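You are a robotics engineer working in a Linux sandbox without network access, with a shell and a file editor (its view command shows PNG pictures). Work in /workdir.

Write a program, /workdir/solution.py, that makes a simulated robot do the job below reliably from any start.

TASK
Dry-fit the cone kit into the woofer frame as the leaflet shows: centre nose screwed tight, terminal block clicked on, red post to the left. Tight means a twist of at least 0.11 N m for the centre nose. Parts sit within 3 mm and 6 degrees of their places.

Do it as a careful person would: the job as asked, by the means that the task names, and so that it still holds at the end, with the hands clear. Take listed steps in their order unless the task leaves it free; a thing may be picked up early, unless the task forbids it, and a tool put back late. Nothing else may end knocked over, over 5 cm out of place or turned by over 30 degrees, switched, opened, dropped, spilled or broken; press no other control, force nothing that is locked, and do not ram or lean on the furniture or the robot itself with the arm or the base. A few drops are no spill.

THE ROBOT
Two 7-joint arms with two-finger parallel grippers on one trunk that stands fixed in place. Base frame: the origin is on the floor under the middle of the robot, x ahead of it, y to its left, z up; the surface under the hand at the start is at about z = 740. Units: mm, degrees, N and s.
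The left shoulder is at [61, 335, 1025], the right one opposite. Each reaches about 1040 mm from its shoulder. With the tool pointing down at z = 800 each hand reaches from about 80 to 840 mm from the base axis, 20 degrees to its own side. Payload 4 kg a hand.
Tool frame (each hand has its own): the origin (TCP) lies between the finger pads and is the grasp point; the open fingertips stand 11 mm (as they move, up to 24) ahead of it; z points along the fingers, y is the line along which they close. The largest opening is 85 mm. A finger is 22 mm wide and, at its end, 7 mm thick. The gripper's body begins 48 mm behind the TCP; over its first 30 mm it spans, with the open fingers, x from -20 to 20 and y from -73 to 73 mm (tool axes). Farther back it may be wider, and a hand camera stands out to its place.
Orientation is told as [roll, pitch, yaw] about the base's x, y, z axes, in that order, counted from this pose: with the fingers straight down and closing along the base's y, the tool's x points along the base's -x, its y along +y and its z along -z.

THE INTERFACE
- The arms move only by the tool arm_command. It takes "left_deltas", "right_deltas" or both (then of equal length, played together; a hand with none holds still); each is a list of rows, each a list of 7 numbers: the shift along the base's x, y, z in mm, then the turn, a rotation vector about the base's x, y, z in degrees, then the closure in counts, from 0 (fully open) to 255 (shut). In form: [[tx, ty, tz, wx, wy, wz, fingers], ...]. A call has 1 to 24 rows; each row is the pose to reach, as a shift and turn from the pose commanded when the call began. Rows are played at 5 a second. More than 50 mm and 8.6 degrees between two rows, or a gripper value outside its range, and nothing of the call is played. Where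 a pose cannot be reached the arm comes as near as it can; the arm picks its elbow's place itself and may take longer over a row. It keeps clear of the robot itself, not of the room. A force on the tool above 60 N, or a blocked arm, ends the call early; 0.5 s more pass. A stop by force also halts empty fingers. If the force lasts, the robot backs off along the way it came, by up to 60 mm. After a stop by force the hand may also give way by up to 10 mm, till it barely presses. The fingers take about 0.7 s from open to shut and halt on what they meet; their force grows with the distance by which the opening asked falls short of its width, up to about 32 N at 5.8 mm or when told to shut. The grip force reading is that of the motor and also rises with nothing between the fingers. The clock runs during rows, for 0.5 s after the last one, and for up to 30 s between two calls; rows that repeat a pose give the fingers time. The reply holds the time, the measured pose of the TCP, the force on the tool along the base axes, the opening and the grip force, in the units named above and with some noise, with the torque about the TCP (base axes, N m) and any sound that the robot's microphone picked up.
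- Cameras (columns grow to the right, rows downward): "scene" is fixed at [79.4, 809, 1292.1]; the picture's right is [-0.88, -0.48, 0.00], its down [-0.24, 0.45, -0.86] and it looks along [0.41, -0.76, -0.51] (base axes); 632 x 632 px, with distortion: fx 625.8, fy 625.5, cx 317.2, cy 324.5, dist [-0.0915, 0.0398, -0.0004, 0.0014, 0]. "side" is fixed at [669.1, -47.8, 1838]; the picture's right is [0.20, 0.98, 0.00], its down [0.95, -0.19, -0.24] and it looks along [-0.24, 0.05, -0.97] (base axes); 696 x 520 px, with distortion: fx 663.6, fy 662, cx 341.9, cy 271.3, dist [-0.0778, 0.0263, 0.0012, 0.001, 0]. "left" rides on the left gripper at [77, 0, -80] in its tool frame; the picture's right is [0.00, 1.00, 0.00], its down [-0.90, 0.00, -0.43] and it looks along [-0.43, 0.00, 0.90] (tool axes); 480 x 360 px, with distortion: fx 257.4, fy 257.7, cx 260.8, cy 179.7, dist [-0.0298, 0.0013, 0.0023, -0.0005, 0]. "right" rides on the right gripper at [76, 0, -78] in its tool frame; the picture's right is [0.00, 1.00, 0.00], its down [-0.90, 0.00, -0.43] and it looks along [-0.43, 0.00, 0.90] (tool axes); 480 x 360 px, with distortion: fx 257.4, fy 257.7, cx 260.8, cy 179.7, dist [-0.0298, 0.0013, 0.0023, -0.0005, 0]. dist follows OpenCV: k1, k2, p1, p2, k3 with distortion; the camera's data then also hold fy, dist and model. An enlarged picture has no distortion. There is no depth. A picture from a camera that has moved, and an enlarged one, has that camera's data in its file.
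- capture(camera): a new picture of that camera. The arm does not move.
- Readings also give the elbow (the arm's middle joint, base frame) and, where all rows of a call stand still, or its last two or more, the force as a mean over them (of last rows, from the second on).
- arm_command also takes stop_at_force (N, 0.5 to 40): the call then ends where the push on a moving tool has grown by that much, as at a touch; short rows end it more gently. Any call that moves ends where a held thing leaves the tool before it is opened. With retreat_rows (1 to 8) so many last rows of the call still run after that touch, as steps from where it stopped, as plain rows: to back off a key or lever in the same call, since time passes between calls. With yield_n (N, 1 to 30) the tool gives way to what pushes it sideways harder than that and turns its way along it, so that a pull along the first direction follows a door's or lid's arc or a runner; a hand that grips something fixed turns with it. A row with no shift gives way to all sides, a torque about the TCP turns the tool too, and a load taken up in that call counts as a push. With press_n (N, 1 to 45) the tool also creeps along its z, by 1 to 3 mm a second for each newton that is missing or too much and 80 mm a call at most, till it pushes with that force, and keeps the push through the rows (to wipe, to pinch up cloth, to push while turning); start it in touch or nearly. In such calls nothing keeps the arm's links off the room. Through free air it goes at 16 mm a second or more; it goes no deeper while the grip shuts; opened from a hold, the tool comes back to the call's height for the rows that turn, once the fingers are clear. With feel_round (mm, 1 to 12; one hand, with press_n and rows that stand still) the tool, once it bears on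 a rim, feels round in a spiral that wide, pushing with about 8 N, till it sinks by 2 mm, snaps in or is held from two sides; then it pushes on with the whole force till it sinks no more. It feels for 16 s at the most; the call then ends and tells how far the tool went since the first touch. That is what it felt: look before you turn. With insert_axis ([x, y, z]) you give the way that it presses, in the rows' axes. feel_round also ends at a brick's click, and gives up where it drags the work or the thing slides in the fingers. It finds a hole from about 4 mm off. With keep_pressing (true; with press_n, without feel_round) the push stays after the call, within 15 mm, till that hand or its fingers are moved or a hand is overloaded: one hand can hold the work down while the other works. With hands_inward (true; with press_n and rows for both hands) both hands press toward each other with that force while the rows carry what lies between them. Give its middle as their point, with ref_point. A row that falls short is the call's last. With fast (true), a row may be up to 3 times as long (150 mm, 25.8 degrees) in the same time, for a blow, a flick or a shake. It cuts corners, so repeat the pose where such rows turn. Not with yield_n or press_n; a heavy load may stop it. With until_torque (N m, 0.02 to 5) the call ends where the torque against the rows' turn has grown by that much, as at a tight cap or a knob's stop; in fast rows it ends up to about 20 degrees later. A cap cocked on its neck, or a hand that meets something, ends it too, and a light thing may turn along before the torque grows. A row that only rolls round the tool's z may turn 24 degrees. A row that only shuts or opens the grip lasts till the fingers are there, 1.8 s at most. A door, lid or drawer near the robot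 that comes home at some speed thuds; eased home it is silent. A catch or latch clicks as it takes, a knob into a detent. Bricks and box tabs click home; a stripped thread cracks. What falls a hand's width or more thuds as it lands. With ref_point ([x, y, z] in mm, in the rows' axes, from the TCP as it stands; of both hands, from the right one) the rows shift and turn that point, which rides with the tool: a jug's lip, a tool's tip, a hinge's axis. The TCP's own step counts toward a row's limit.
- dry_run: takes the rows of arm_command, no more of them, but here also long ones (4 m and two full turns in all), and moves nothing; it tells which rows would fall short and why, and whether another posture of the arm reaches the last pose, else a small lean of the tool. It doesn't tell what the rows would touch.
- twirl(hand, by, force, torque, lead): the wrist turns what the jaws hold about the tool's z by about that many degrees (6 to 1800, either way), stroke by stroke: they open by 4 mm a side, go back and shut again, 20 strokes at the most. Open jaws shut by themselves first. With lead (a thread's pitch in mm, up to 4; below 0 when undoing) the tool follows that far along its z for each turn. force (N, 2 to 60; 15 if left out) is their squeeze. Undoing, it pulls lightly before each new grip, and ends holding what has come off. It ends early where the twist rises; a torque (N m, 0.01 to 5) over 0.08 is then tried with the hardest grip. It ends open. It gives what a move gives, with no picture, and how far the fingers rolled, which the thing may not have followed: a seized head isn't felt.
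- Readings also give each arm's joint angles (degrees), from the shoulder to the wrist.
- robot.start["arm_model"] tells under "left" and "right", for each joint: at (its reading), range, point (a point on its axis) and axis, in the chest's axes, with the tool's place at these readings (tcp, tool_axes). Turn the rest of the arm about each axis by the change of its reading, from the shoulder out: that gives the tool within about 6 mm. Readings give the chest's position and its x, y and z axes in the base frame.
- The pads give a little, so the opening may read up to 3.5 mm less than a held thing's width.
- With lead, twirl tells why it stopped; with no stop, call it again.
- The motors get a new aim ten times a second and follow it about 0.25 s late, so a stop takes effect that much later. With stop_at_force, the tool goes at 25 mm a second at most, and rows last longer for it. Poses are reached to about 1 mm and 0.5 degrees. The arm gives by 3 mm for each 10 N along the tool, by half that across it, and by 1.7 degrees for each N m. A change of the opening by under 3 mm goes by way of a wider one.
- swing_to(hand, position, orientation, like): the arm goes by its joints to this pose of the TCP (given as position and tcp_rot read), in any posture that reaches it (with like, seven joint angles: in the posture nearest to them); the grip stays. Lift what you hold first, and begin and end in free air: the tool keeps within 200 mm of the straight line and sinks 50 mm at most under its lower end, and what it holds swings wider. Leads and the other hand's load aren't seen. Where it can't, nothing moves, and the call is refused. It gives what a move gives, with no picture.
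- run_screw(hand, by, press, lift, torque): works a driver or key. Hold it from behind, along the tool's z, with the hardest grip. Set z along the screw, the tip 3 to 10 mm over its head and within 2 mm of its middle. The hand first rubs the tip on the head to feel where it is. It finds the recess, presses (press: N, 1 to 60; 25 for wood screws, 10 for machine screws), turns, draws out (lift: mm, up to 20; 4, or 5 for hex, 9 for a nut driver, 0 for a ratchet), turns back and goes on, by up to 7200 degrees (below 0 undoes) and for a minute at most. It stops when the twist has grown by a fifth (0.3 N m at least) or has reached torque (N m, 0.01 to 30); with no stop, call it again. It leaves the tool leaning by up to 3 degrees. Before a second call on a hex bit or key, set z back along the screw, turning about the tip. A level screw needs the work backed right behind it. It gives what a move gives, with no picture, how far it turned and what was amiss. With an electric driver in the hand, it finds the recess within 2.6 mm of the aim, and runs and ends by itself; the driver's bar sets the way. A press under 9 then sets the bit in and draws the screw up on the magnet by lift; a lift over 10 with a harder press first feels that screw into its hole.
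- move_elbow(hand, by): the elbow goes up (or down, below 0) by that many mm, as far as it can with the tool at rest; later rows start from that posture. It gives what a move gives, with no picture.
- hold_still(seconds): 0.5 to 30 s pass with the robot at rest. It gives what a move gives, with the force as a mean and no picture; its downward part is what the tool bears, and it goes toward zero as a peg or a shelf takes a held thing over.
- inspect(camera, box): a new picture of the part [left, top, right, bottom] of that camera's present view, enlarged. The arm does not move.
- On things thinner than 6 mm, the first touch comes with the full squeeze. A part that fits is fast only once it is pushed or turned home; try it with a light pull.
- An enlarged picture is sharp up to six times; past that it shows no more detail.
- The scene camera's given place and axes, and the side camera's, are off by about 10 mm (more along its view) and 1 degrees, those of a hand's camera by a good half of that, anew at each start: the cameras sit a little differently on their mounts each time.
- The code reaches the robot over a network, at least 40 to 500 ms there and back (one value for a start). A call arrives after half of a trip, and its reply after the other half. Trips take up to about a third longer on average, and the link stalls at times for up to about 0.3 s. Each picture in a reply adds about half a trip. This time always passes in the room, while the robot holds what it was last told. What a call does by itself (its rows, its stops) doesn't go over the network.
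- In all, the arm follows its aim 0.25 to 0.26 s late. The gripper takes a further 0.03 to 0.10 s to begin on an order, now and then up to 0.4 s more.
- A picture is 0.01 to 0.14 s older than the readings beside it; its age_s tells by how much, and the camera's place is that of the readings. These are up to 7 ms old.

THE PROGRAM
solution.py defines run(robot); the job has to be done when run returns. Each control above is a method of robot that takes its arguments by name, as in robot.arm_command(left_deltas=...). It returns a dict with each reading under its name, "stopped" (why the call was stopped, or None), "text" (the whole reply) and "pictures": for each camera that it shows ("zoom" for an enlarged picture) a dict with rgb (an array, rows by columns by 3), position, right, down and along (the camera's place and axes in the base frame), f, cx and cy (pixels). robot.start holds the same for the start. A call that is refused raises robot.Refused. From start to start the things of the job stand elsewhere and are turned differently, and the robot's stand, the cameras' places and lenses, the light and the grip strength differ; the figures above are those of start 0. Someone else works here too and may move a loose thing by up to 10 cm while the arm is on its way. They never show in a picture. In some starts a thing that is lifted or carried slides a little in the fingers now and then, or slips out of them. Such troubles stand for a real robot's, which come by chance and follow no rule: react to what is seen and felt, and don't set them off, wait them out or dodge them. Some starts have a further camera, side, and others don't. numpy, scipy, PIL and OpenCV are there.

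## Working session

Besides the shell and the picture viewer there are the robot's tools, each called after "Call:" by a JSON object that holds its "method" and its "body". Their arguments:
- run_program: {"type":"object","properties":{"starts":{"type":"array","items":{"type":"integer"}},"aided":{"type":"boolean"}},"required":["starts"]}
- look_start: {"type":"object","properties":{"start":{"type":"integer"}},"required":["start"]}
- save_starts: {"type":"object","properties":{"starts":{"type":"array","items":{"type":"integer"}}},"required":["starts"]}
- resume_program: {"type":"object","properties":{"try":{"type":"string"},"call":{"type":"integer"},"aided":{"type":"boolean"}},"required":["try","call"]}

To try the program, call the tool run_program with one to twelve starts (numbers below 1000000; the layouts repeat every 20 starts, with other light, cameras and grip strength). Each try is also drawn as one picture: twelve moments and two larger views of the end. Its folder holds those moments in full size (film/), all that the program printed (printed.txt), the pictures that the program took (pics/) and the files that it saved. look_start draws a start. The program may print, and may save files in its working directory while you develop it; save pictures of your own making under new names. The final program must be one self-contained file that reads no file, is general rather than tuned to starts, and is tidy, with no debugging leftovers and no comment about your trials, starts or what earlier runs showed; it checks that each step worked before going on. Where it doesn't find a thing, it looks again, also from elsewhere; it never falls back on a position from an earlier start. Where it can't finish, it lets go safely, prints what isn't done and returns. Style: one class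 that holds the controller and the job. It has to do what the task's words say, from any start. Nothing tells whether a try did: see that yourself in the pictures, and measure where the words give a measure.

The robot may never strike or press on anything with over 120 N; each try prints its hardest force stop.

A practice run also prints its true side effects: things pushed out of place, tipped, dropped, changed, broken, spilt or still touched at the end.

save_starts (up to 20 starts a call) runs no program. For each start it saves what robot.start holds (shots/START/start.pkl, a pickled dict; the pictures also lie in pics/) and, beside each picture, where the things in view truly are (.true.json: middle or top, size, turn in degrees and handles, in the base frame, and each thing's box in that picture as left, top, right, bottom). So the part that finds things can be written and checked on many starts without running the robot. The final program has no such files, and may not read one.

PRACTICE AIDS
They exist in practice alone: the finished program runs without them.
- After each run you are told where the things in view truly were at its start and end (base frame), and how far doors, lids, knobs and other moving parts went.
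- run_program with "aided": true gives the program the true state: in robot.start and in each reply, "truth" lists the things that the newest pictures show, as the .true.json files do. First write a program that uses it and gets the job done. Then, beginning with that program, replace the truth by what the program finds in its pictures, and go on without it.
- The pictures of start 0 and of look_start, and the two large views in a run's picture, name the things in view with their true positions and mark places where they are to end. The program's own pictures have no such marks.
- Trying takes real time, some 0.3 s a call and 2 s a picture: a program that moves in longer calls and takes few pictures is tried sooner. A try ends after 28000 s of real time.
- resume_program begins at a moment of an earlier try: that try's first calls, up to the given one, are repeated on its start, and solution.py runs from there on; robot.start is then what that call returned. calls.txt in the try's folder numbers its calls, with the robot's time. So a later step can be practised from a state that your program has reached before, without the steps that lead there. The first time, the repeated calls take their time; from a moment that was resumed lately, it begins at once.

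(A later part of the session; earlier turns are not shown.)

Call:
{"method": "run_program", "body": {"starts": [2000,2001,2002,2003,2004,2005,2006,2007,2008,2009]}}

```text
start 2000: the program ran to its end; ended at 697 s after 294 calls; force stops 0; side effects: none; picture: runs/046_start2000/film.png
truly, at the start (base frame, mm): voice coil middle [595.0, -3.0, 769.0], turned 69.0 degrees; spider ring middle [417.0, 442.0, 746.0], turned -2.0 degrees; woofer cone middle [387.0, 259.0, 755.0], turned -1.0 degrees; treble cone middle [548.0, -85.0, 750.0], turned 114.0 degrees; gasket arc middle [414.0, -144.0, 745.0], turned -142.0 degrees; gasket arc middle [470.0, -403.0, 745.0], turned 118.0 degrees; gasket arc middle [543.0, -230.0, 745.0], turned 81.0 degrees; gasket arc middle [359.0, -276.0, 745.0], turned 64.0 degrees; centre nose middle [660.0, -271.0, 760.0], turned 178.0 degrees; terminal block middle [642.0, -324.0, 750.0], turned -57.0 degrees; woofer frame middle [466.0, 60.0, 782.0], turned -90.0 degrees; leaflet middle [799.0, 96.0, 873.0], turned -95.0 degrees
truly, at the end (base frame, mm): voice coil middle [481.0, 60.0, 781.0], turned 69.0 degrees; spider ring middle [480.0, 59.0, 782.0], turned -3.0 degrees; woofer cone middle [480.0, 61.0, 803.0], turned 0.0 degrees; treble cone middle [481.0, 60.0, 814.0], turned 115.0 degrees; gasket arc middle [482.0, 122.0, 820.0], turned -1.0 degrees; gasket arc middle [419.0, 61.0, 820.0], turned 90.0 degrees; gasket arc middle [542.0, 60.0, 820.0], turned -90.0 degrees; gasket arc middle [480.0, -1.0, 820.0], turned 179.0 degrees; centre nose middle [480.0, 60.0, 833.0], turned 142.0 degrees; terminal block middle [384.0, 61.0, 822.0], turned -91.0 degrees; bezel ring middle [360.0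, 620.0, 755.0], turned -90.0 degrees; round grille middle [460.0, 620.0, 744.0], turned -90.0 degrees; torn driver middle [560.0, 620.0, 754.0], turned -90.0 degrees; driver middle [440.0, 720.0, 754.0], turned -90.0 degrees; woofer frame middle [467.0, 60.0, 782.0], turned -91.0 degrees
The centre nose is tight at 0.17 N m.
The terminal block was not caught; looking for it.
The woofer is dry-fitted.

start 2001: the program ran to its end; ended at 707 s after 360 calls; force stops 0; side effects: none; picture: runs/046_start2001/film.png
truly, at the start (base frame, mm): voice coil middle [317.0, 32.0, 769.0], turned -172.0 degrees; spider ring middle [316.0, 366.0, 746.0], turned -149.0 degrees; woofer cone middle [546.0, 275.0, 755.0], turned -111.0 degrees; treble cone middle [577.0, -84.0, 750.0], turned -76.0 degrees; gasket arc middle [436.0, -374.0, 745.0], turned 78.0 degrees; gasket arc middle [365.0, -259.0, 745.0], turned -159.0 degrees; gasket arc middle [544.0, -337.0, 745.0], turned -86.0 degrees; gasket arc middle [484.0, -95.0, 745.0], turned -129.0 degrees; centre nose middle [684.0, -200.0, 760.0], turned -164.0 degrees; terminal block middle [712.0, -281.0, 750.0], turned -27.0 degrees; woofer frame middle [466.0, 60.0, 782.0], turned -90.0 degrees; leaflet middle [761.0, 116.0, 873.0], turned -92.0 degrees
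truly, at the end (base frame, mm): voice coil middle [480.0, 60.0, 781.0], turned -173.0 degrees; spider ring middle [480.0, 60.0, 782.0], turned -151.0 degrees; woofer cone middle [480.0, 61.0, 803.0], turned -113.0 degrees; treble cone middle [480.0, 61.0, 814.0], turned -77.0 degrees; gasket arc middle [419.0, 63.0, 820.0], turned 88.0 degrees; gasket arc middle [481.0, 122.0, 820.0], turned -2.0 degrees; gasket arc middle [542.0, 59.0, 820.0], turned -91.0 degrees; gasket arc middle [478.0, -1.0, 820.0], turned 178.0 degrees; centre nose middle [480.0, 60.0, 833.0], turned -161.0 degrees; terminal block middle [384.0, 63.0, 822.0], turned -91.0 degrees; bezel ring middle [360.0, 620.0, 755.0], turned -90.0 degrees; round grille middle [460.0, 620.0, 744.0], turned -90.0 degrees; torn driver middle [560.0, 620.0, 754.0], turned -90.0 degrees; driver middle [440.0, 720.0, 754.0], turned -90.0 degrees; woofer frame middle [466.0, 60.0, 782.0], turned -92.0 degrees
The centre nose is tight at 0.19 N m.
The gasket arc is set down for a new grip.
The woofer is dry-fitted.

start 2002: the program ran to its end; ended at 710 s after 292 calls; force stops 0; side effects: none; picture: runs/046_start2002/film.png
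truly, at the start (base frame, mm): voice coil middle [402.0, 173.0, 769.0], turned 53.0 degrees; spider ring middle [420.0, 269.0, 746.0], turned -99.0 degrees; woofer cone middle [613.0, 302.0, 755.0], turned -43.0 degrees; treble cone middle [549.0, -131.0, 750.0], turned -160.0 degrees; gasket arc middle [418.0, -334.0, 745.0], turned 95.0 degrees; gasket arc middle [672.0, -322.0, 745.0], turned -169.0 degrees; gasket arc middle [415.0, 19.0, 745.0], turned 83.0 degrees; gasket arc middle [465.0, -185.0, 745.0], turned -76.0 degrees; centre nose middle [731.0, -136.0, 760.0], turned -140.0 degrees; terminal block middle [677.0, -113.0, 750.0], turned 132.0 degrees; woofer frame middle [566.0, 60.0, 782.0], turned -90.0 degrees; leaflet middle [834.0, 122.0, 873.0], turned -92.0 degrees
truly, at the end (base frame, mm): voice coil middle [580.0, 59.0, 781.0], turned 48.0 degrees; spider ring middle [580.0, 60.0, 782.0], turned -99.0 degrees; woofer cone middle [580.0, 60.0, 803.0], turned -43.0 degrees; treble cone middle [580.0, 60.0, 814.0], turned -162.0 degrees; gasket arc middle [519.0, 60.0, 820.0], turned 90.0 degrees; gasket arc middle [581.0, -1.0, 820.0], turned 179.0 degrees; gasket arc middle [581.0, 122.0, 820.0], turned 0.0 degrees; gasket arc middle [642.0, 59.0, 820.0], turned -90.0 degrees; centre nose middle [580.0, 60.0, 833.0], turned -174.0 degrees; terminal block middle [484.0, 60.0, 822.0], turned -91.0 degrees; bezel ring middle [460.0, 620.0, 755.0], turned -90.0 degrees; round grille middle [560.0, 620.0, 744.0], turned -90.0 degrees; torn driver middle [660.0, 620.0, 754.0], turned -90.0 degrees; driver middle [540.0, 720.0, 754.0], turned -90.0 degrees
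The centre nose is tight at 0.16 N m.
The woofer is dry-fitted.

start 2003: the program ran to its end; ended at 649 s after 310 calls; force stops 0; side effects: none; picture: runs/046_start2003/film.png
truly, at the start (base frame, mm): voice coil middle [343.0, 94.0, 769.0], turned -148.0 degrees; spider ring middle [571.0, 370.0, 746.0], turned -31.0 degrees; woofer cone middle [487.0, 207.0, 755.0], turned -17.0 degrees; treble cone middle [528.0, -120.0, 750.0], turned -11.0 degrees; gasket arc middle [414.0, -196.0, 745.0], turned 140.0 degrees; gasket arc middle [378.0, -293.0, 745.0], turned 178.0 degrees; gasket arc middle [667.0, -111.0, 745.0], turned -122.0 degrees; gasket arc middle [622.0, -339.0, 745.0], turned -56.0 degrees; centre nose middle [595.0, -238.0, 760.0], turned -89.0 degrees; terminal block middle [780.0, -258.0, 750.0], turned -82.0 degrees; woofer frame middle [516.0, 10.0, 782.0], turned -90.0 degrees
truly, at the end (base frame, mm): voice coil middle [530.0, 10.0, 781.0], turned -149.0 degrees; spider ring middle [530.0, 10.0, 782.0], turned -31.0 degrees; woofer cone middle [530.0, 10.0, 803.0], turned -18.0 degrees; treble cone middle [530.0, 10.0, 814.0], turned -11.0 degrees; gasket arc middle [469.0, 11.0, 820.0], turned 89.0 degrees; gasket arc middle [529.0, -52.0, 820.0], turned 179.0 degrees; gasket arc middle [531.0, 71.0, 820.0], turned -2.0 degrees; gasket arc middle [592.0, 9.0, 820.0], turned -91.0 degrees; centre nose middle [530.0, 10.0, 833.0], turned -82.0 degrees; terminal block middle [434.0, 12.0, 822.0], turned -91.0 degrees; bezel ring middle [410.0, 570.0, 755.0], turned -90.0 degrees; round grille middle [510.0, 570.0, 744.0], turned -90.0 degrees; torn driver middle [610.0, 570.0, 754.0], turned -90.0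 degrees; driver middle [490.0, 670.0, 754.0], turned -90.0 degrees
The centre nose is tight at 0.17 N m.
The gasket arc has slipped out; looking for it.
The woofer is dry-fitted.

start 2004: the program ran to its end; ended at 789 s after 371 calls; force stops 0; side effects: none; picture: runs/046_start2004/film.png
truly, at the start (base frame, mm): voice coil middle [379.0, 235.0, 769.0], turned 60.0 degrees; spider ring middle [277.0, 303.0, 746.0], turned -95.0 degrees; woofer cone middle [515.0, 346.0, 755.0], turned -94.0 degrees; treble cone middle [562.0, 4.0, 750.0], turned -35.0 degrees; gasket arc middle [300.0, -147.0, 745.0], turned 76.0 degrees; gasket arc middle [381.0, -444.0, 745.0], turned -157.0 degrees; gasket arc middle [406.0, -340.0, 745.0], turned 86.0 degrees; gasket arc middle [394.0, -197.0, 745.0], turned -35.0 degrees; centre nose middle [544.0, -210.0, 760.0], turned -97.0 degrees; terminal block middle [591.0, -265.0, 750.0], turned -97.0 degrees; woofer frame middle [416.0, 10.0, 782.0], turned -90.0 degrees; leaflet middle [730.0, -62.0, 873.0], turned -89.0 degrees; torn driver middle [510.0, 570.0, 754.0], turned -90.0 degrees
truly, at the end (base frame, mm): voice coil middle [430.0, 11.0, 781.0], turned 52.0 degrees; spider ring middle [430.0, 10.0, 782.0], turned -94.0 degrees; woofer cone middle [429.0, 11.0, 803.0], turned -92.0 degrees; treble cone middle [430.0, 11.0, 814.0], turned -35.0 degrees; gasket arc middle [431.0, -52.0, 820.0], turned -180.0 degrees; gasket arc middle [492.0, 11.0, 820.0], turned -90.0 degrees; gasket arc middle [369.0, 11.0, 820.0], turned 89.0 degrees; gasket arc middle [431.0, 73.0, 820.0], turned 0.0 degrees; centre nose middle [430.0, 10.0, 833.0], turned -91.0 degrees; terminal block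 middle [334.0, 12.0, 821.0], turned -90.0 degrees; round grille middle [410.0, 570.0, 744.0], turned -90.0 degrees; torn driver middle [510.0, 570.0, 754.0], turned -90.0 degrees
The centre nose is tight at 0.18 N m.
The woofer is dry-fitted.

start 2005: the program ran to its end; ended at 767 s after 332 calls; force stops 0; side effects: none; picture: runs/046_start2005/film.png
truly, at the start (base frame, mm): voice coil middle [411.0, 412.0, 769.0], turned 47.0 degrees; spider ring middle [295.0, 251.0, 746.0], turned 11.0 degrees; woofer cone middle [454.0, 220.0, 755.0], turned 166.0 degrees; treble cone middle [501.0, -117.0, 750.0], turned -17.0 degrees; gasket arc middle [423.0, -190.0, 745.0], turned 100.0 degrees; gasket arc middle [318.0, -203.0, 745.0], turned -138.0 degrees; gasket arc middle [260.0, -3.0, 745.0], turned -117.0 degrees; gasket arc middle [630.0, -233.0, 745.0], turned 180.0 degrees; centre nose middle [365.0, -313.0, 760.0], turned -88.0 degrees; terminal block middle [511.0, -328.0, 750.0], turned 96.0 degrees; woofer frame middle [416.0, 10.0, 782.0], turned -90.0 degrees; torn driver middle [510.0, 570.0, 754.0], turned -90.0 degrees; leaflet middle [758.0, 25.0, 873.0], turned -91.0 degrees; round grille middle [410.0, 570.0, 744.0], turned -90.0 degrees; bezel ring middle [310.0, 570.0, 755.0], turned -90.0 degrees
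truly, at the end (base frame, mm): voice coil middle [430.0, 11.0, 781.0], turned 48.0 degrees; spider ring middle [431.0, 10.0, 782.0], turned 11.0 degrees; woofer cone middle [429.0, 11.0, 803.0], turned 163.0 degrees; treble cone middle [430.0, 10.0, 814.0], turned -17.0 degrees; gasket arc middle [369.0, 10.0, 820.0], turned 90.0 degrees; gasket arc middle [492.0, 10.0, 820.0], turned -91.0 degrees; gasket arc middle [431.0, 73.0, 820.0], turned -2.0 degrees; gasket arc middle [430.0, -51.0, 820.0], turned 179.0 degrees; centre nose middle [430.0, 10.0, 833.0], turned -102.0 degrees; terminal block middle [334.0, 11.0, 822.0], turned -91.0 degrees; round grille middle [410.0, 570.0, 744.0], turned -90.0 degrees; bezel ring middle [310.0, 570.0, 755.0], turned -90.0 degrees; torn driver middle [510.0, 570.0, 754.0], turned -90.0 degrees
The centre nose is tight at 0.16 N m.
The terminal block has slipped out; looking for it.
The terminal block is set down for a new grip.
The woofer is dry-fitted.

start 2006: the program ran to its end; ended at 656 s after 310 calls; force stops 0; side effects: none; picture: runs/046_start2006/film.png
truly, at the start (base frame, mm): voice coil middle [361.0, 161.0, 769.0], turned -124.0 degrees; spider ring middle [267.0, 259.0, 746.0], turned 145.0 degrees; woofer cone middle [479.0, 318.0, 755.0], turned -149.0 degrees; treble cone middle [496.0, -221.0, 750.0], turned -135.0 degrees; gasket arc middle [309.0, -172.0, 745.0], turned 67.0 degrees; gasket arc middle [236.0, -103.0, 745.0], turned -86.0 degrees; gasket arc middle [444.0, -120.0, 745.0], turned -26.0 degrees; gasket arc middle [329.0, -295.0, 745.0], turned -111.0 degrees; centre nose middle [563.0, -269.0, 760.0], turned 155.0 degrees; terminal block middle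 [614.0, -260.0, 750.0], turned 38.0 degrees; woofer frame middle [416.0, 10.0, 782.0], turned -90.0 degrees; leaflet middle [759.0, 39.0, 873.0], turned -86.0 degrees
truly, at the end (base frame, mm): voice coil middle [430.0, 9.0, 781.0], turned -127.0 degrees; spider ring middle [431.0, 9.0, 782.0], turned 142.0 degrees; woofer cone middle [430.0, 9.0, 803.0], turned -152.0 degrees; treble cone middle [430.0, 10.0, 814.0], turned -137.0 degrees; gasket arc middle [368.0, 12.0, 820.0], turned 87.0 degrees; gasket arc middle [432.0, 71.0, 820.0], turned -3.0 degrees; gasket arc middle [428.0, -52.0, 820.0], turned 178.0 degrees; gasket arc middle [492.0, 7.0, 820.0], turned -93.0 degrees; centre nose middle [430.0, 9.0, 833.0], turned 114.0 degrees; terminal block middle [334.0, 14.0, 822.0], turned -92.0 degrees; round grille middle [410.0, 570.0, 744.0], turned -90.0 degrees; bezel ring middle [310.0, 570.0, 755.0], turned -90.0 degrees; torn driver middle [510.0, 570.0, 754.0], turned -90.0 degrees
The centre nose is tight at 0.19 N m.
The woofer is dry-fitted.

start 2007: the program ran to its end; ended at 706 s after 344 calls; force stops 0; side effects: none; picture: runs/046_start2007/film.png
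truly, at the start (base frame, mm): voice coil middle [536.0, 89.0, 769.0], turned 59.0 degrees; spider ring middle [400.0, 273.0, 746.0], turned -167.0 degrees; woofer cone middle [562.0, 291.0, 755.0], turned 56.0 degrees; treble cone middle [457.0, -219.0, 750.0], turned -96.0 degrees; gasket arc middle [317.0, -14.0, 745.0], turned -62.0 degrees; gasket arc middle [389.0, -450.0, 745.0], turned -96.0 degrees; gasket arc middle [661.0, -311.0, 745.0], turned -38.0 degrees; gasket arc middle [312.0, -137.0, 745.0], turned -119.0 degrees; centre nose middle [636.0, -179.0, 760.0], turned -34.0 degrees; terminal block middle [443.0, -367.0, 750.0], turned -144.0 degrees; woofer frame middle [466.0, -40.0, 782.0], turned -90.0 degrees; leaflet middle [789.0, 46.0, 873.0], turned -93.0 degrees
truly, at the end (base frame, mm): voice coil middle [479.0, -39.0, 781.0], turned 56.0 degrees; spider ring middle [478.0, -39.0, 782.0], turned -164.0 degrees; woofer cone middle [478.0, -39.0, 803.0], turned 55.0 degrees; treble cone middle [480.0, -39.0, 814.0], turned -96.0 degrees; gasket arc middle [418.0, -38.0, 820.0], turned 88.0 degrees; gasket arc middle [542.0, -41.0, 820.0], turned -91.0 degrees; gasket arc middle [481.0, 22.0, 820.0], turned -1.0 degrees; gasket arc middle [479.0, -101.0, 820.0], turned 179.0 degrees; centre nose middle [480.0, -40.0, 833.0], turned -77.0 degrees; terminal block middle [384.0, -37.0, 822.0], turned -92.0 degrees; bezel ring middle [360.0, 520.0, 755.0], turned -90.0 degrees; round grille middle [460.0, 520.0, 744.0], turned -90.0 degrees; torn driver middle [560.0, 520.0, 754.0], turned -90.0 degrees; driver middle [440.0, 620.0, 754.0], turned -90.0 degrees
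The spider ring is set down for a new grip.
The centre nose is tight at 0.21 N m.
The woofer is dry-fitted.

start 2008: the program ran to its end; ended at 766 s after 371 calls; force stops 0; side effects: none; picture: runs/046_start2008/film.png
truly, at the start (base frame, mm): voice coil middle [549.0, 216.0, 769.0], turned -137.0 degrees; spider ring middle [311.0, 337.0, 746.0], turned 2.0 degrees; woofer cone middle [475.0, 370.0, 755.0], turned -158.0 degrees; treble cone middle [577.0, -20.0, 750.0], turned 116.0 degrees; gasket arc middle [277.0, 121.0, 745.0], turned -107.0 degrees; gasket arc middle [413.0, -399.0, 745.0], turned -79.0 degrees; gasket arc middle [471.0, -85.0, 745.0], turned 160.0 degrees; gasket arc middle [314.0, -120.0, 745.0], turned 70.0 degrees; centre nose middle [527.0, -217.0, 760.0], turned -19.0 degrees; terminal block middle [393.0, -238.0, 750.0], turned 86.0 degrees; woofer frame middle [416.0, 60.0, 782.0], turned -90.0 degrees; leaflet middle [759.0, 13.0, 873.0], turned -93.0 degrees; torn driver middle [510.0, 620.0, 754.0], turned -90.0 degrees; round grille middle [410.0, 620.0, 744.0], turned -90.0 degrees; bezel ring middle [310.0, 620.0, 755.0], turned -90.0 degrees
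truly, at the end (base frame, mm): voice coil middle [429.0, 61.0, 781.0], turned -130.0 degrees; spider ring middle [430.0, 61.0, 782.0], turned 6.0 degrees; woofer cone middle [431.0, 62.0, 803.0], turned -163.0 degrees; treble cone middle [430.0, 61.0, 814.0], turned 114.0 degrees; gasket arc middle [431.0, 123.0, 820.0], turned -1.0 degrees; gasket arc middle [491.0, 59.0, 820.0], turned -92.0 degrees; gasket arc middle [428.0, 0.0, 820.0], turned 179.0 degrees; gasket arc middle [368.0, 63.0, 820.0], turned 89.0 degrees; centre nose middle [430.0, 61.0, 833.0], turned -33.0 degrees; terminal block middle [334.0, 63.0, 822.0], turned -92.0 degrees; round grille middle [410.0, 620.0, 744.0], turned -90.0 degrees; bezel ring middle [310.0, 620.0, 755.0], turned -90.0 degrees; torn driver middle [510.0, 620.0, 754.0], turned -90.0 degrees; driver middle [390.0, 720.0, 754.0], turned -90.0 degrees; woofer frame middle [416.0, 61.0, 782.0], turned -92.0 degrees
The centre nose is tight at 0.18 N m.
The gasket arc was not caught; looking for it.
The terminal block has slipped out; looking for it.
The terminal block is set down for a new grip.
The woofer is dry-fitted.

start 2009: the program ran to its end; ended at 741 s after 299 calls; force stops 0; side effects: none; picture: runs/046_start2009/film.png
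truly, at the start (base frame, mm): voice coil middle [315.0, 287.0, 769.0], turned -98.0 degrees; spider ring middle [376.0, 404.0, 746.0], turned -37.0 degrees; woofer cone middle [488.0, 245.0, 755.0], turned 105.0 degrees; treble cone middle [617.0, -57.0, 750.0], turned 106.0 degrees; gasket arc middle [445.0, -251.0, 745.0], turned 10.0 degrees; gasket arc middle [325.0, -266.0, 745.0], turned -27.0 degrees; gasket arc middle [515.0, -84.0, 745.0], turned 46.0 degrees; gasket arc middle [564.0, -213.0, 745.0], turned 106.0 degrees; centre nose middle [710.0, -152.0, 760.0], turned 85.0 degrees; terminal block middle [681.0, -204.0, 750.0], turned -64.0 degrees; woofer frame middle [466.0, 60.0, 782.0], turned -90.0 degrees; leaflet middle [790.0, 109.0, 873.0], turned -97.0 degrees
truly, at the end (base frame, mm): voice coil middle [481.0, 59.0, 781.0], turned -99.0 degrees; spider ring middle [482.0, 59.0, 782.0], turned -37.0 degrees; woofer cone middle [480.0, 60.0, 803.0], turned 105.0 degrees; treble cone middle [481.0, 59.0, 814.0], turned 105.0 degrees; gasket arc middle [542.0, 57.0, 820.0], turned -91.0 degrees; gasket arc middle [482.0, 121.0, 820.0], turned 0.0 degrees; gasket arc middle [480.0, -2.0, 820.0], turned 178.0 degrees; gasket arc middle [419.0, 60.0, 820.0], turned 90.0 degrees; centre nose middle [481.0, 59.0, 833.0], turned 60.0 degrees; terminal block middle [385.0, 61.0, 822.0], turned -91.0 degrees; bezel ring middle [360.0, 620.0, 755.0], turned -90.0 degrees; round grille middle [460.0, 620.0, 744.0], turned -90.0 degrees; torn driver middle [560.0, 620.0, 754.0], turned -90.0 degrees; driver middle [440.0, 720.0, 754.0], turned -90.0 degrees; woofer frame middle [467.0, 59.0, 782.0], turned -91.0 degrees
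The centre nose is tight at 0.15 N m.
The gasket arc was not caught; looking for it.
The woofer is dry-fitted.
```

Call:
{"method": "run_program", "body": {"starts": [2010,2011,2012,2013,2014,2015,2016,2017,2018,2019]}}

```text
start 2010: the program ran to its end; ended at 627 s after 299 calls; force stops 0; side effects: none; picture: runs/047_start2010/film.png
truly, at the start (base frame, mm): voice coil middle [499.0, 69.0, 769.0], turned -2.0 degrees; spider ring middle [406.0, 268.0, 746.0], turned 9.0 degrees; woofer cone middle [541.0, 257.0, 755.0], turned 0.0 degrees; treble cone middle [634.0, -258.0, 750.0], turned 60.0 degrees; gasket arc middle [359.0, -267.0, 745.0], turned -73.0 degrees; gasket arc middle [595.0, -431.0, 745.0], turned -91.0 degrees; gasket arc middle [451.0, -238.0, 745.0], turned -51.0 degrees; gasket arc middle [428.0, -458.0, 745.0], turned 139.0 degrees; centre nose middle [611.0, -186.0, 760.0], turned 4.0 degrees; terminal block middle [533.0, -323.0, 750.0], turned -103.0 degrees; woofer frame middle [467.0, -40.0, 782.0], turned -90.0 degrees; leaflet middle [799.0, 92.0, 873.0], turned -92.0 degrees
truly, at the end (base frame, mm): voice coil middle [480.0, -40.0, 781.0], turned -2.0 degrees; spider ring middle [480.0, -40.0, 782.0], turned 0.0 degrees; woofer cone middle [480.0, -40.0, 803.0], turned 0.0 degrees; treble cone middle [480.0, -40.0, 814.0], turned 58.0 degrees; gasket arc middle [481.0, 22.0, 820.0], turned -1.0 degrees; gasket arc middle [542.0, -41.0, 820.0], turned -90.0 degrees; gasket arc middle [419.0, -39.0, 820.0], turned 89.0 degrees; gasket arc middle [479.0, -101.0, 820.0], turned 179.0 degrees; centre nose middle [480.0, -40.0, 833.0], turned 3.0 degrees; terminal block middle [384.0, -38.0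, 822.0], turned -92.0 degrees; bezel ring middle [360.0, 520.0, 755.0], turned -90.0 degrees; round grille middle [460.0, 520.0, 744.0], turned -90.0 degrees; torn driver middle [560.0, 520.0, 754.0], turned -90.0 degrees
The spider ring was not caught; looking for it.
The centre nose is tight at 0.18 N m.
The gasket arc has slipped out; looking for it.
The woofer is dry-fitted.

start 2011: the program ran to its end; ended at 642 s after 294 calls; force stops 0; side effects: none; picture: runs/047_start2011/film.png
truly, at the start (base frame, mm): voice coil middle [412.0, 182.0, 769.0], turned -105.0 degrees; spider ring middle [339.0, 481.0, 746.0], turned 157.0 degrees; woofer cone middle [542.0, 311.0, 755.0], turned 62.0 degrees; treble cone middle [598.0, -122.0, 750.0], turned 82.0 degrees; gasket arc middle [312.0, 226.0, 745.0], turned 113.0 degrees; gasket arc middle [304.0, -159.0, 745.0], turned -89.0 degrees; gasket arc middle [477.0, -245.0, 745.0], turned -52.0 degrees; gasket arc middle [454.0, -135.0, 745.0], turned 144.0 degrees; centre nose middle [527.0, -54.0, 760.0], turned -27.0 degrees; terminal block middle [552.0, -188.0, 750.0], turned 23.0 degrees; woofer frame middle [466.0, 60.0, 782.0], turned -90.0 degrees; round grille middle [460.0, 620.0, 744.0], turned -90.0 degrees; torn driver middle [560.0, 620.0, 754.0], turned -90.0 degrees; bezel ring middle [360.0, 620.0, 755.0], turned -90.0 degrees; leaflet middle [795.0, 120.0, 873.0], turned -93.0 degrees
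truly, at the end (base frame, mm): voice coil middle [480.0, 61.0, 781.0], turned -106.0 degrees; spider ring middle [480.0, 60.0, 782.0], turned 157.0 degrees; woofer cone middle [481.0, 62.0, 803.0], turned 62.0 degrees; treble cone middle [480.0, 60.0, 814.0], turned 82.0 degrees; gasket arc middle [419.0, 60.0, 820.0], turned 90.0 degrees; gasket arc middle [481.0, 123.0, 820.0], turned -1.0 degrees; gasket arc middle [542.0, 59.0, 820.0], turned -90.0 degrees; gasket arc middle [480.0, -1.0, 820.0], turned 179.0 degrees; centre nose middle [480.0, 60.0, 833.0], turned -55.0 degrees; terminal block middle [384.0, 61.0, 822.0], turned -91.0 degrees; bezel ring middle [360.0, 620.0, 755.0], turned -90.0 degrees; round grille middle [460.0, 620.0, 744.0], turned -90.0 degrees; torn driver middle [560.0, 620.0, 754.0], turned -90.0 degrees; driver middle [440.0, 720.0, 754.0], turned -90.0 degrees; woofer frame middle [467.0, 60.0, 782.0], turned -90.0 degrees
The spider ring was not caught; looking for it.
The centre nose is tight at 0.19 N m.
The woofer is dry-fitted.

start 2012: the program ran to its end; ended at 606 s after 291 calls; force stops 0; side effects: none; picture: runs/047_start2012/film.png
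truly, at the start (base frame, mm): voice coil middle [577.0, 83.0, 769.0], turned 122.0 degrees; spider ring middle [287.0, 215.0, 746.0], turned -3.0 degrees; woofer cone middle [550.0, 320.0, 755.0], turned 27.0 degrees; treble cone middle [482.0, -185.0, 750.0], turned -121.0 degrees; gasket arc middle [562.0, -163.0, 745.0], turned 78.0 degrees; gasket arc middle [534.0, -356.0, 745.0], turned 95.0 degrees; gasket arc middle [384.0, -270.0, 745.0], turned -154.0 degrees; gasket arc middle [277.0, -295.0, 745.0], turned -104.0 degrees; centre nose middle [512.0, -262.0, 760.0], turned -141.0 degrees; terminal block middle [645.0, -294.0, 750.0], turned -162.0 degrees; woofer frame middle [416.0, -40.0, 782.0], turned -90.0 degrees; leaflet middle [734.0, -23.0, 873.0], turned -90.0 degrees
truly, at the end (base frame, mm): voice coil middle [431.0, -39.0, 781.0], turned 120.0 degrees; spider ring middle [431.0, -39.0, 782.0], turned -4.0 degrees; woofer cone middle [430.0, -39.0, 803.0], turned 25.0 degrees; treble cone middle [429.0, -39.0, 814.0], turned -127.0 degrees; gasket arc middle [491.0, -41.0, 820.0], turned -92.0 degrees; gasket arc middle [367.0, -37.0, 820.0], turned 88.0 degrees; gasket arc middle [428.0, -100.0, 820.0], turned 178.0 degrees; gasket arc middle [431.0, 23.0, 820.0], turned -2.0 degrees; centre nose middle [430.0, -39.0, 833.0], turned -138.0 degrees; terminal block middle [334.0, -36.0, 822.0], turned -92.0 degrees; round grille middle [410.0, 520.0, 744.0], turned -90.0 degrees; bezel ring middle [310.0, 520.0, 755.0], turned -90.0 degrees; torn driver middle [510.0, 520.0, 754.0], turned -90.0 degrees; driver middle [390.0, 620.0, 754.0], turned -90.0 degrees
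The centre nose is tight at 0.17 N m.
The woofer is dry-fitted.

start 2013: the program ran to its end; ended at 651 s after 301 calls; force stops 0; side effects: none; picture: runs/047_start2013/film.png
truly, at the start (base frame, mm): voice coil middle [456.0, 306.0, 769.0], turned 67.0 degrees; spider ring middle [432.0, 398.0, 746.0], turned 28.0 degrees; woofer cone middle [593.0, 213.0, 755.0], turned -154.0 degrees; treble cone middle [585.0, -122.0, 750.0], turned -177.0 degrees; gasket arc middle [623.0, -265.0, 745.0], turned 95.0 degrees; gasket arc middle [398.0, -398.0, 745.0], turned 9.0 degrees; gasket arc middle [363.0, -273.0, 745.0], turned 83.0 degrees; gasket arc middle [793.0, -289.0, 745.0], turned 164.0 degrees; centre nose middle [541.0, -177.0, 760.0], turned -85.0 degrees; terminal block middle [670.0, -388.0, 750.0], turned 78.0 degrees; woofer frame middle [516.0, 10.0, 782.0], turned -90.0 degrees; leaflet middle [844.0, 4.0, 873.0], turned -96.0 degrees
truly, at the end (base frame, mm): voice coil middle [530.0, 11.0, 781.0], turned 64.0 degrees; spider ring middle [531.0, 9.0, 782.0], turned 28.0 degrees; woofer cone middle [530.0, 11.0, 803.0], turned -154.0 degrees; treble cone middle [530.0, 11.0, 814.0], turned -179.0 degrees; gasket arc middle [592.0, 12.0, 820.0], turned -89.0 degrees; gasket arc middle [530.0, 72.0, 820.0], turned 0.0 degrees; gasket arc middle [469.0, 9.0, 820.0], turned 91.0 degrees; gasket arc middle [531.0, -51.0, 820.0], turned -178.0 degrees; centre nose middle [530.0, 10.0, 833.0], turned -80.0 degrees; terminal block middle [434.0, 9.0, 822.0], turned -90.0 degrees; bezel ring middle [410.0, 570.0, 755.0], turned -90.0 degrees; round grille middle [510.0, 570.0, 744.0], turned -90.0 degrees; torn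 driver middle [610.0, 570.0, 754.0], turned -90.0 degrees; driver middle [490.0, 670.0, 754.0], turned -90.0 degrees
The centre nose is tight at 0.19 N m.
The woofer is dry-fitted.

start 2014: the program ran to its end; ended at 599 s after 283 calls; force stops 0; side effects: none; picture: runs/047_start2014/film.png
truly, at the start (base frame, mm): voice coil middle [655.0, 150.0, 769.0], turned 162.0 degrees; spider ring middle [487.0, 264.0, 746.0], turned -12.0 degrees; woofer cone middle [686.0, 359.0, 755.0], turned 19.0 degrees; treble cone middle [674.0, -115.0, 750.0], turned 71.0 degrees; gasket arc middle [541.0, -100.0, 745.0], turned 86.0 degrees; gasket arc middle [566.0, -268.0, 745.0], turned 85.0 degrees; gasket arc middle [560.0, -354.0, 745.0], turned 176.0 degrees; gasket arc middle [407.0, -115.0, 745.0], turned 104.0 degrees; centre nose middle [467.0, -100.0, 760.0], turned 19.0 degrees; terminal block middle [673.0, -365.0, 750.0], turned -19.0 degrees; woofer frame middle [516.0, 60.0, 782.0], turned -90.0 degrees; leaflet middle [831.0, 36.0, 873.0], turned -89.0 degrees
truly, at the end (base frame, mm): voice coil middle [531.0, 60.0, 781.0], turned 157.0 degrees; spider ring middle [530.0, 60.0, 782.0], turned -13.0 degrees; woofer cone middle [530.0, 60.0, 803.0], turned 19.0 degrees; treble cone middle [530.0, 61.0, 814.0], turned 61.0 degrees; gasket arc middle [591.0, 60.0, 820.0], turned -90.0 degrees; gasket arc middle [468.0, 60.0, 820.0], turned 90.0 degrees; gasket arc middle [530.0, -1.0, 820.0], turned 180.0 degrees; gasket arc middle [530.0, 122.0, 820.0], turned 0.0 degrees; centre nose middle [530.0, 60.0, 833.0], turned 24.0 degrees; terminal block middle [434.0, 60.0, 822.0], turned -90.0 degrees; bezel ring middle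 [410.0, 620.0, 755.0], turned -90.0 degrees; round grille middle [510.0, 620.0, 744.0], turned -90.0 degrees; torn driver middle [610.0, 620.0, 754.0], turned -90.0 degrees; driver middle [490.0, 720.0, 754.0], turned -90.0 degrees
The centre nose is tight at 0.14 N m.
The woofer is dry-fitted.

start 2015: the program ran to its end; ended at 716 s after 281 calls; force stops 0; side effects: none; picture: runs/047_start2015/film.png
truly, at the start (base frame, mm): voice coil middle [443.0, 105.0, 769.0], turned -135.0 degrees; spider ring middle [567.0, 84.0, 746.0], turned 145.0 degrees; woofer cone middle [493.0, 252.0, 755.0], turned 92.0 degrees; treble cone middle [614.0, -211.0, 750.0], turned -178.0 degrees; gasket arc middle [303.0, -224.0, 745.0], turned -58.0 degrees; gasket arc middle [373.0, -414.0, 745.0], turned -74.0 degrees; gasket arc middle [429.0, -288.0, 745.0], turned -167.0 degrees; gasket arc middle [578.0, -358.0, 745.0], turned -176.0 degrees; centre nose middle [423.0, -220.0, 760.0], turned 178.0 degrees; terminal block middle [597.0, -305.0, 750.0], turned 12.0 degrees; woofer frame middle [467.0, -90.0, 782.0], turned -90.0 degrees; leaflet middle [761.0, -140.0, 873.0], turned -91.0 degrees
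truly, at the end (base frame, mm): voice coil middle [480.0, -90.0, 781.0], turned -133.0 degrees; spider ring middle [480.0, -90.0, 782.0], turned 146.0 degrees; woofer cone middle [479.0, -90.0, 803.0], turned 92.0 degrees; treble cone middle [480.0, -89.0, 814.0], turned -178.0 degrees; gasket arc middle [480.0, -28.0, 820.0], turned 0.0 degrees; gasket arc middle [419.0, -90.0, 820.0], turned 89.0 degrees; gasket arc middle [541.0, -89.0, 820.0], turned -90.0 degrees; gasket arc middle [481.0, -151.0, 820.0], turned 180.0 degrees; centre nose middle [480.0, -90.0, 833.0], turned 149.0 degrees; terminal block middle [384.0, -90.0, 822.0], turned -90.0 degrees; bezel ring middle [360.0, 470.0, 755.0], turned -90.0 degrees; round grille middle [460.0, 470.0, 744.0], turned -90.0 degrees; torn driver middle [560.0, 470.0, 754.0], turned -90.0 degrees; driver middle [440.0, 570.0, 754.0], turned -90.0 degrees; woofer frame middle [466.0, -90.0, 782.0], turned -90.0 degrees
The centre nose is tight at 0.16 N m.
The woofer is dry-fitted.

start 2016: the program ran to its end; ended at 720 s after 358 calls; force stops 0; side effects: none; picture: runs/047_start2016/film.png
truly, at the start (base frame, mm): voice coil middle [655.0, 24.0, 769.0], turned 116.0 degrees; spider ring middle [421.0, 153.0, 746.0], turned 70.0 degrees; woofer cone middle [513.0, 335.0, 755.0], turned -57.0 degrees; treble cone middle [662.0, -138.0, 750.0], turned 65.0 degrees; gasket arc middle [377.0, 10.0, 745.0], turned 103.0 degrees; gasket arc middle [460.0, -442.0, 745.0], turned 20.0 degrees; gasket arc middle [494.0, -331.0, 745.0], turned 3.0 degrees; gasket arc middle [628.0, -406.0, 745.0], turned -18.0 degrees; centre nose middle [504.0, -164.0, 760.0], turned -10.0 degrees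; terminal block middle [584.0, -259.0, 750.0], turned -153.0 degrees; woofer frame middle [516.0, 10.0, 782.0], turned -90.0 degrees
truly, at the end (base frame, mm): voice coil middle [530.0, 11.0, 781.0], turned 118.0 degrees; spider ring middle [530.0, 10.0, 782.0], turned 70.0 degrees; woofer cone middle [529.0, 11.0, 803.0], turned -54.0 degrees; treble cone middle [529.0, 11.0, 814.0], turned 65.0 degrees; gasket arc middle [530.0, -52.0, 820.0], turned -179.0 degrees; gasket arc middle [467.0, 11.0, 820.0], turned 89.0 degrees; gasket arc middle [530.0, 72.0, 820.0], turned 0.0 degrees; gasket arc middle [591.0, 11.0, 820.0], turned -90.0 degrees; centre nose middle [530.0, 10.0, 833.0], turned -31.0 degrees; terminal block middle [434.0, 10.0, 822.0], turned -90.0 degrees; bezel ring middle [410.0, 570.0, 755.0], turned -90.0 degrees; round grille middle [510.0, 570.0, 744.0], turned -90.0 degrees; torn driver middle [610.0, 570.0, 754.0], turned -90.0 degrees
The centre nose is tight at 0.20 N m.
The gasket arc was not caught; looking for it.
The gasket arc is set down for a new grip.
The woofer is dry-fitted.

start 2017: the program ran to its end; ended at 670 s after 300 calls; force stops 0; side effects: none; picture: runs/047_start2017/film.png
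truly, at the start (base frame, mm): voice coil middle [289.0, -109.0, 769.0], turned -52.0 degrees; spider ring middle [388.0, 221.0, 746.0], turned 55.0 degrees; woofer cone middle [565.0, 161.0, 755.0], turned -45.0 degrees; treble cone middle [638.0, -78.0, 750.0], turned -25.0 degrees; gasket arc middle [356.0, -437.0, 745.0], turned 142.0 degrees; gasket arc middle [412.0, -176.0, 745.0], turned -9.0 degrees; gasket arc middle [304.0, -203.0, 745.0], turned -83.0 degrees; gasket arc middle [643.0, -483.0, 745.0], turned -41.0 degrees; centre nose middle [596.0, -168.0, 760.0], turned -41.0 degrees; terminal block middle [576.0, -318.0, 750.0], turned -135.0 degrees; woofer frame middle [467.0, -40.0, 782.0], turned -90.0 degrees
truly, at the end (base frame, mm): voice coil middle [479.0, -39.0, 781.0], turned -53.0 degrees; spider ring middle [479.0, -40.0, 782.0], turned 55.0 degrees; woofer cone middle [479.0, -39.0, 803.0], turned -44.0 degrees; treble cone middle [479.0, -40.0, 814.0], turned -24.0 degrees; gasket arc middle [479.0, -101.0, 820.0], turned 180.0 degrees; gasket arc middle [418.0, -39.0, 820.0], turned 90.0 degrees; gasket arc middle [541.0, -40.0, 820.0], turned -91.0 degrees; gasket arc middle [480.0, 22.0, 820.0], turned 0.0 degrees; centre nose middle [480.0, -40.0, 833.0], turned -50.0 degrees; terminal block middle [384.0, -39.0, 822.0], turned -91.0 degrees; bezel ring middle [360.0, 520.0, 755.0], turned -90.0 degrees; round grille middle [460.0, 520.0, 744.0], turned -90.0 degrees; torn driver middle [560.0, 520.0, 754.0], turned -90.0 degrees
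The centre nose is tight at 0.19 N m.
The gasket arc was not caught; looking for it.
The woofer is dry-fitted.

start 2018: the program ran to its end; ended at 709 s after 293 calls; force stops 0; side effects: none; picture: runs/047_start2018/film.png
truly, at the start (base frame, mm): voice coil middle [306.0, 309.0, 769.0], turned 5.0 degrees; spider ring middle [322.0, 227.0, 746.0], turned -98.0 degrees; woofer cone middle [506.0, 435.0, 755.0], turned 16.0 degrees; treble cone middle [534.0, -141.0, 750.0], turned 149.0 degrees; gasket arc middle [318.0, -6.0, 745.0], turned 110.0 degrees; gasket arc middle [311.0, -194.0, 745.0], turned -134.0 degrees; gasket arc middle [430.0, -145.0, 745.0], turned 101.0 degrees; gasket arc middle [376.0, -338.0, 745.0], turned -5.0 degrees; centre nose middle [569.0, -232.0, 760.0], turned -94.0 degrees; terminal block middle [521.0, -328.0, 750.0], turned 134.0 degrees; woofer frame middle [466.0, 60.0, 782.0], turned -90.0 degrees; leaflet middle [730.0, 49.0, 873.0], turned -97.0 degrees; torn driver middle [560.0, 620.0, 754.0], turned -90.0 degrees; round grille middle [460.0, 620.0, 744.0], turned -90.0 degrees; bezel ring middle [360.0, 620.0, 755.0], turned -90.0 degrees
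truly, at the end (base frame, mm): voice coil middle [480.0, 60.0, 781.0], turned 8.0 degrees; spider ring middle [481.0, 59.0, 782.0], turned -99.0 degrees; woofer cone middle [480.0, 60.0, 803.0], turned 17.0 degrees; treble cone middle [479.0, 59.0, 814.0], turned 148.0 degrees; gasket arc middle [479.0, -3.0, 820.0], turned 180.0 degrees; gasket arc middle [541.0, 59.0, 820.0], turned -91.0 degrees; gasket arc middle [417.0, 60.0, 820.0], turned 90.0 degrees; gasket arc middle [479.0, 121.0, 820.0], turned 0.0 degrees; centre nose middle [480.0, 60.0, 833.0], turned -123.0 degrees; terminal block middle [384.0, 61.0, 822.0], turned -91.0 degrees; bezel ring middle [360.0, 620.0, 755.0], turned -90.0 degrees; round grille middle [460.0, 620.0, 744.0], turned -90.0 degrees; torn driver middle [560.0, 620.0, 754.0], turned -90.0 degrees; driver middle [440.0, 720.0, 754.0], turned -90.0 degrees; woofer frame middle [466.0, 60.0, 782.0], turned -91.0 degrees
The woofer cone was not caught; looking for it.
The centre nose is tight at 0.18 N m.
The woofer is dry-fitted.

start 2019: the program ran to its end; ended at 641 s after 300 calls; force stops 0; side effects: none; picture: runs/047_start2019/film.png
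truly, at the start (base frame, mm): voice coil middle [287.0, -40.0, 769.0], turned 144.0 degrees; spider ring middle [324.0, 275.0, 746.0], turned -130.0 degrees; woofer cone middle [552.0, 264.0, 755.0], turned -43.0 degrees; treble cone middle [630.0, -50.0, 750.0], turned -29.0 degrees; gasket arc middle [349.0, -137.0, 745.0], turned 135.0 degrees; gasket arc middle [366.0, -286.0, 745.0], turned 112.0 degrees; gasket arc middle [499.0, -85.0, 745.0], turned -56.0 degrees; gasket arc middle [545.0, -375.0, 745.0], turned 32.0 degrees; centre nose middle [618.0, -220.0, 760.0], turned 39.0 degrees; terminal block middle [601.0, -163.0, 750.0], turned 107.0 degrees; woofer frame middle [466.0, 60.0, 782.0], turned -90.0 degrees
truly, at the end (base frame, mm): voice coil middle [481.0, 60.0, 781.0], turned 144.0 degrees; spider ring middle [480.0, 59.0, 782.0], turned -129.0 degrees; woofer cone middle [481.0, 59.0, 803.0], turned -44.0 degrees; treble cone middle [481.0, 60.0, 814.0], turned -30.0 degrees; gasket arc middle [480.0, -2.0, 820.0], turned -180.0 degrees; gasket arc middle [480.0, 122.0, 820.0], turned 0.0 degrees; gasket arc middle [543.0, 59.0, 820.0], turned -90.0 degrees; gasket arc middle [420.0, 60.0, 820.0], turned 89.0 degrees; centre nose middle [480.0, 60.0, 833.0], turned 28.0 degrees; terminal block middle [384.0, 61.0, 822.0], turned -91.0 degrees; bezel ring middle [360.0, 620.0, 755.0], turned -90.0 degrees; round grille middle [460.0, 620.0, 744.0], turned -90.0 degrees; torn driver middle [560.0, 620.0, 754.0], turned -90.0 degrees; driver middle [440.0, 720.0, 754.0], turned -90.0 degrees; woofer frame middle [467.0, 60.0, 782.0], turned -90.0 degrees
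The centre nose is tight at 0.19 N m.
The gasket arc was not caught; looking for it.
The woofer is dry-fitted.
```

```bash
cd /workdir && python - <<'EOF'
import glob,cv2,numpy as np
ims=[]
for d in sorted(glob.glob('runs/04[67]_start*')):
    f=sorted(glob.glob(d+'/pics/*_zoom.png'),key=lambda p:int(p.split('/')[-1].split('_')[0]))[-1]
    im=cv2.resize(cv2.imread(f),(380,285),interpolation=cv2.INTER_AREA)
    cv2.putText(im,d.split('start')[1],(5,20),0,0.7,(0,0,255),2); ims.append(im)
cv2.imwrite('pics/end_final.png',np.vstack([np.hstack(ims[i:i+5]) for i in range(0,20,5)]))
EOF
cat runs/04[67]_start*/printed.txt | grep -E '^(The|Stopped)' | sort | uniq -c; cmp solution.py runs/047_start2019/solution.py && cmp solution.py runs/046_start2000/solution.py && echo same; grep -nE '#D|dbg|truth|pickle|open\(|^class ' solution.py; grep -n '# ' solution.py | grep -v -- '-----'; cp -r src src_047
```

```text
      1 The centre nose is tight at 0.14 N m.
      1 The centre nose is tight at 0.15 N m.
      3 The centre nose is tight at 0.16 N m.
      3 The centre nose is tight at 0.17 N m.
      4 The centre nose is tight at 0.18 N m.
      6 The centre nose is tight at 0.19 N m.
      1 The centre nose is tight at 0.20 N m.
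      1 The centre nose is tight at 0.21 N m.
      2 The gasket arc has slipped out; looking for it.
      2 The gasket arc is set down for a new grip.
      5 The gasket arc was not caught; looking for it.
      1 The spider ring is set down for a new grip.
      2 The spider ring was not caught; looking for it.
      2 The terminal block has slipped out; looking for it.
      2 The terminal block is set down for a new grip.
      1 The terminal block was not caught; looking for it.
      1 The woofer cone was not caught; looking for it.
     20 The woofer is dry-fitted.
same
765:class WooferJob:
20:# Colour keys: weights of red, green and blue.
22:WARM = np.array([1.0, 0.0, -1.0])       # zero for any grey
23:ORANGE = np.array([0.7, 0.0, -1.1])     # zero for the table, in light or shade
25:ANY = np.zeros(3)                       # any change of colour
639:WRIST_NEAREST, WRIST_FARTHEST = 245.0, 722.0      # from the shoulder
641:EASY_POSTURE = [5, 15, -10, 80, 3, 85, 80]        # joint angles: elbow up, wrist in the middle of its range
755:GENTLE, FIRM = 3.0, 7.5                           # by how much the opening falls short: to carry, to push
756:PINCH_SPARE = 32.0                                # the extra opening for a part that lies askew to the fingers
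757:HOVER = 35.0                                      # how high a fallen part is lifted to swing it upright
758:BLOCKED = -70.0                                   # a grip with less merit can't be had
760:NOSE_TORQUE, NOSE_TORQUE_ENOUGH = 0.18, 0.15      # N m: the rise that stops a stroke, the twist that ends the strokes
761:NOSE_TORQUE_LEAST = 0.125                         # the twist that the nose must still bear when it is let go
762:SELF_SEATING = (COIL, SPIDER, WOOFER, TREBLE)     # once over the centre post, they drop into their seats
778:        self.hand = None            # the hand at work; the other one is parked
779:        self.load = None            # the part in its fingers, in tool axes
780:        self.loose = []             # the parts still to be fitted, in the base frame
781:        self.fitted = []            # the parts in place, in the frame's axes
782:        self.frame = {}             # the frame's pose as each hand's own readings give it
784:        self.table = None           # the corners of an area that is surely table
785:        self.bad_grips = []         # hands and tool poses that did not get their part
786:        self.wariness = 1.0         # of doubtful matches; it wears off during a search
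1263:                cost += 7           # the rim would hide the part from the camera
1533:                self.play(hand, [self.aim[hand] - [0, 0, 0, 1.2, 0, 0]] * 2)        # let go under a forward twist
```

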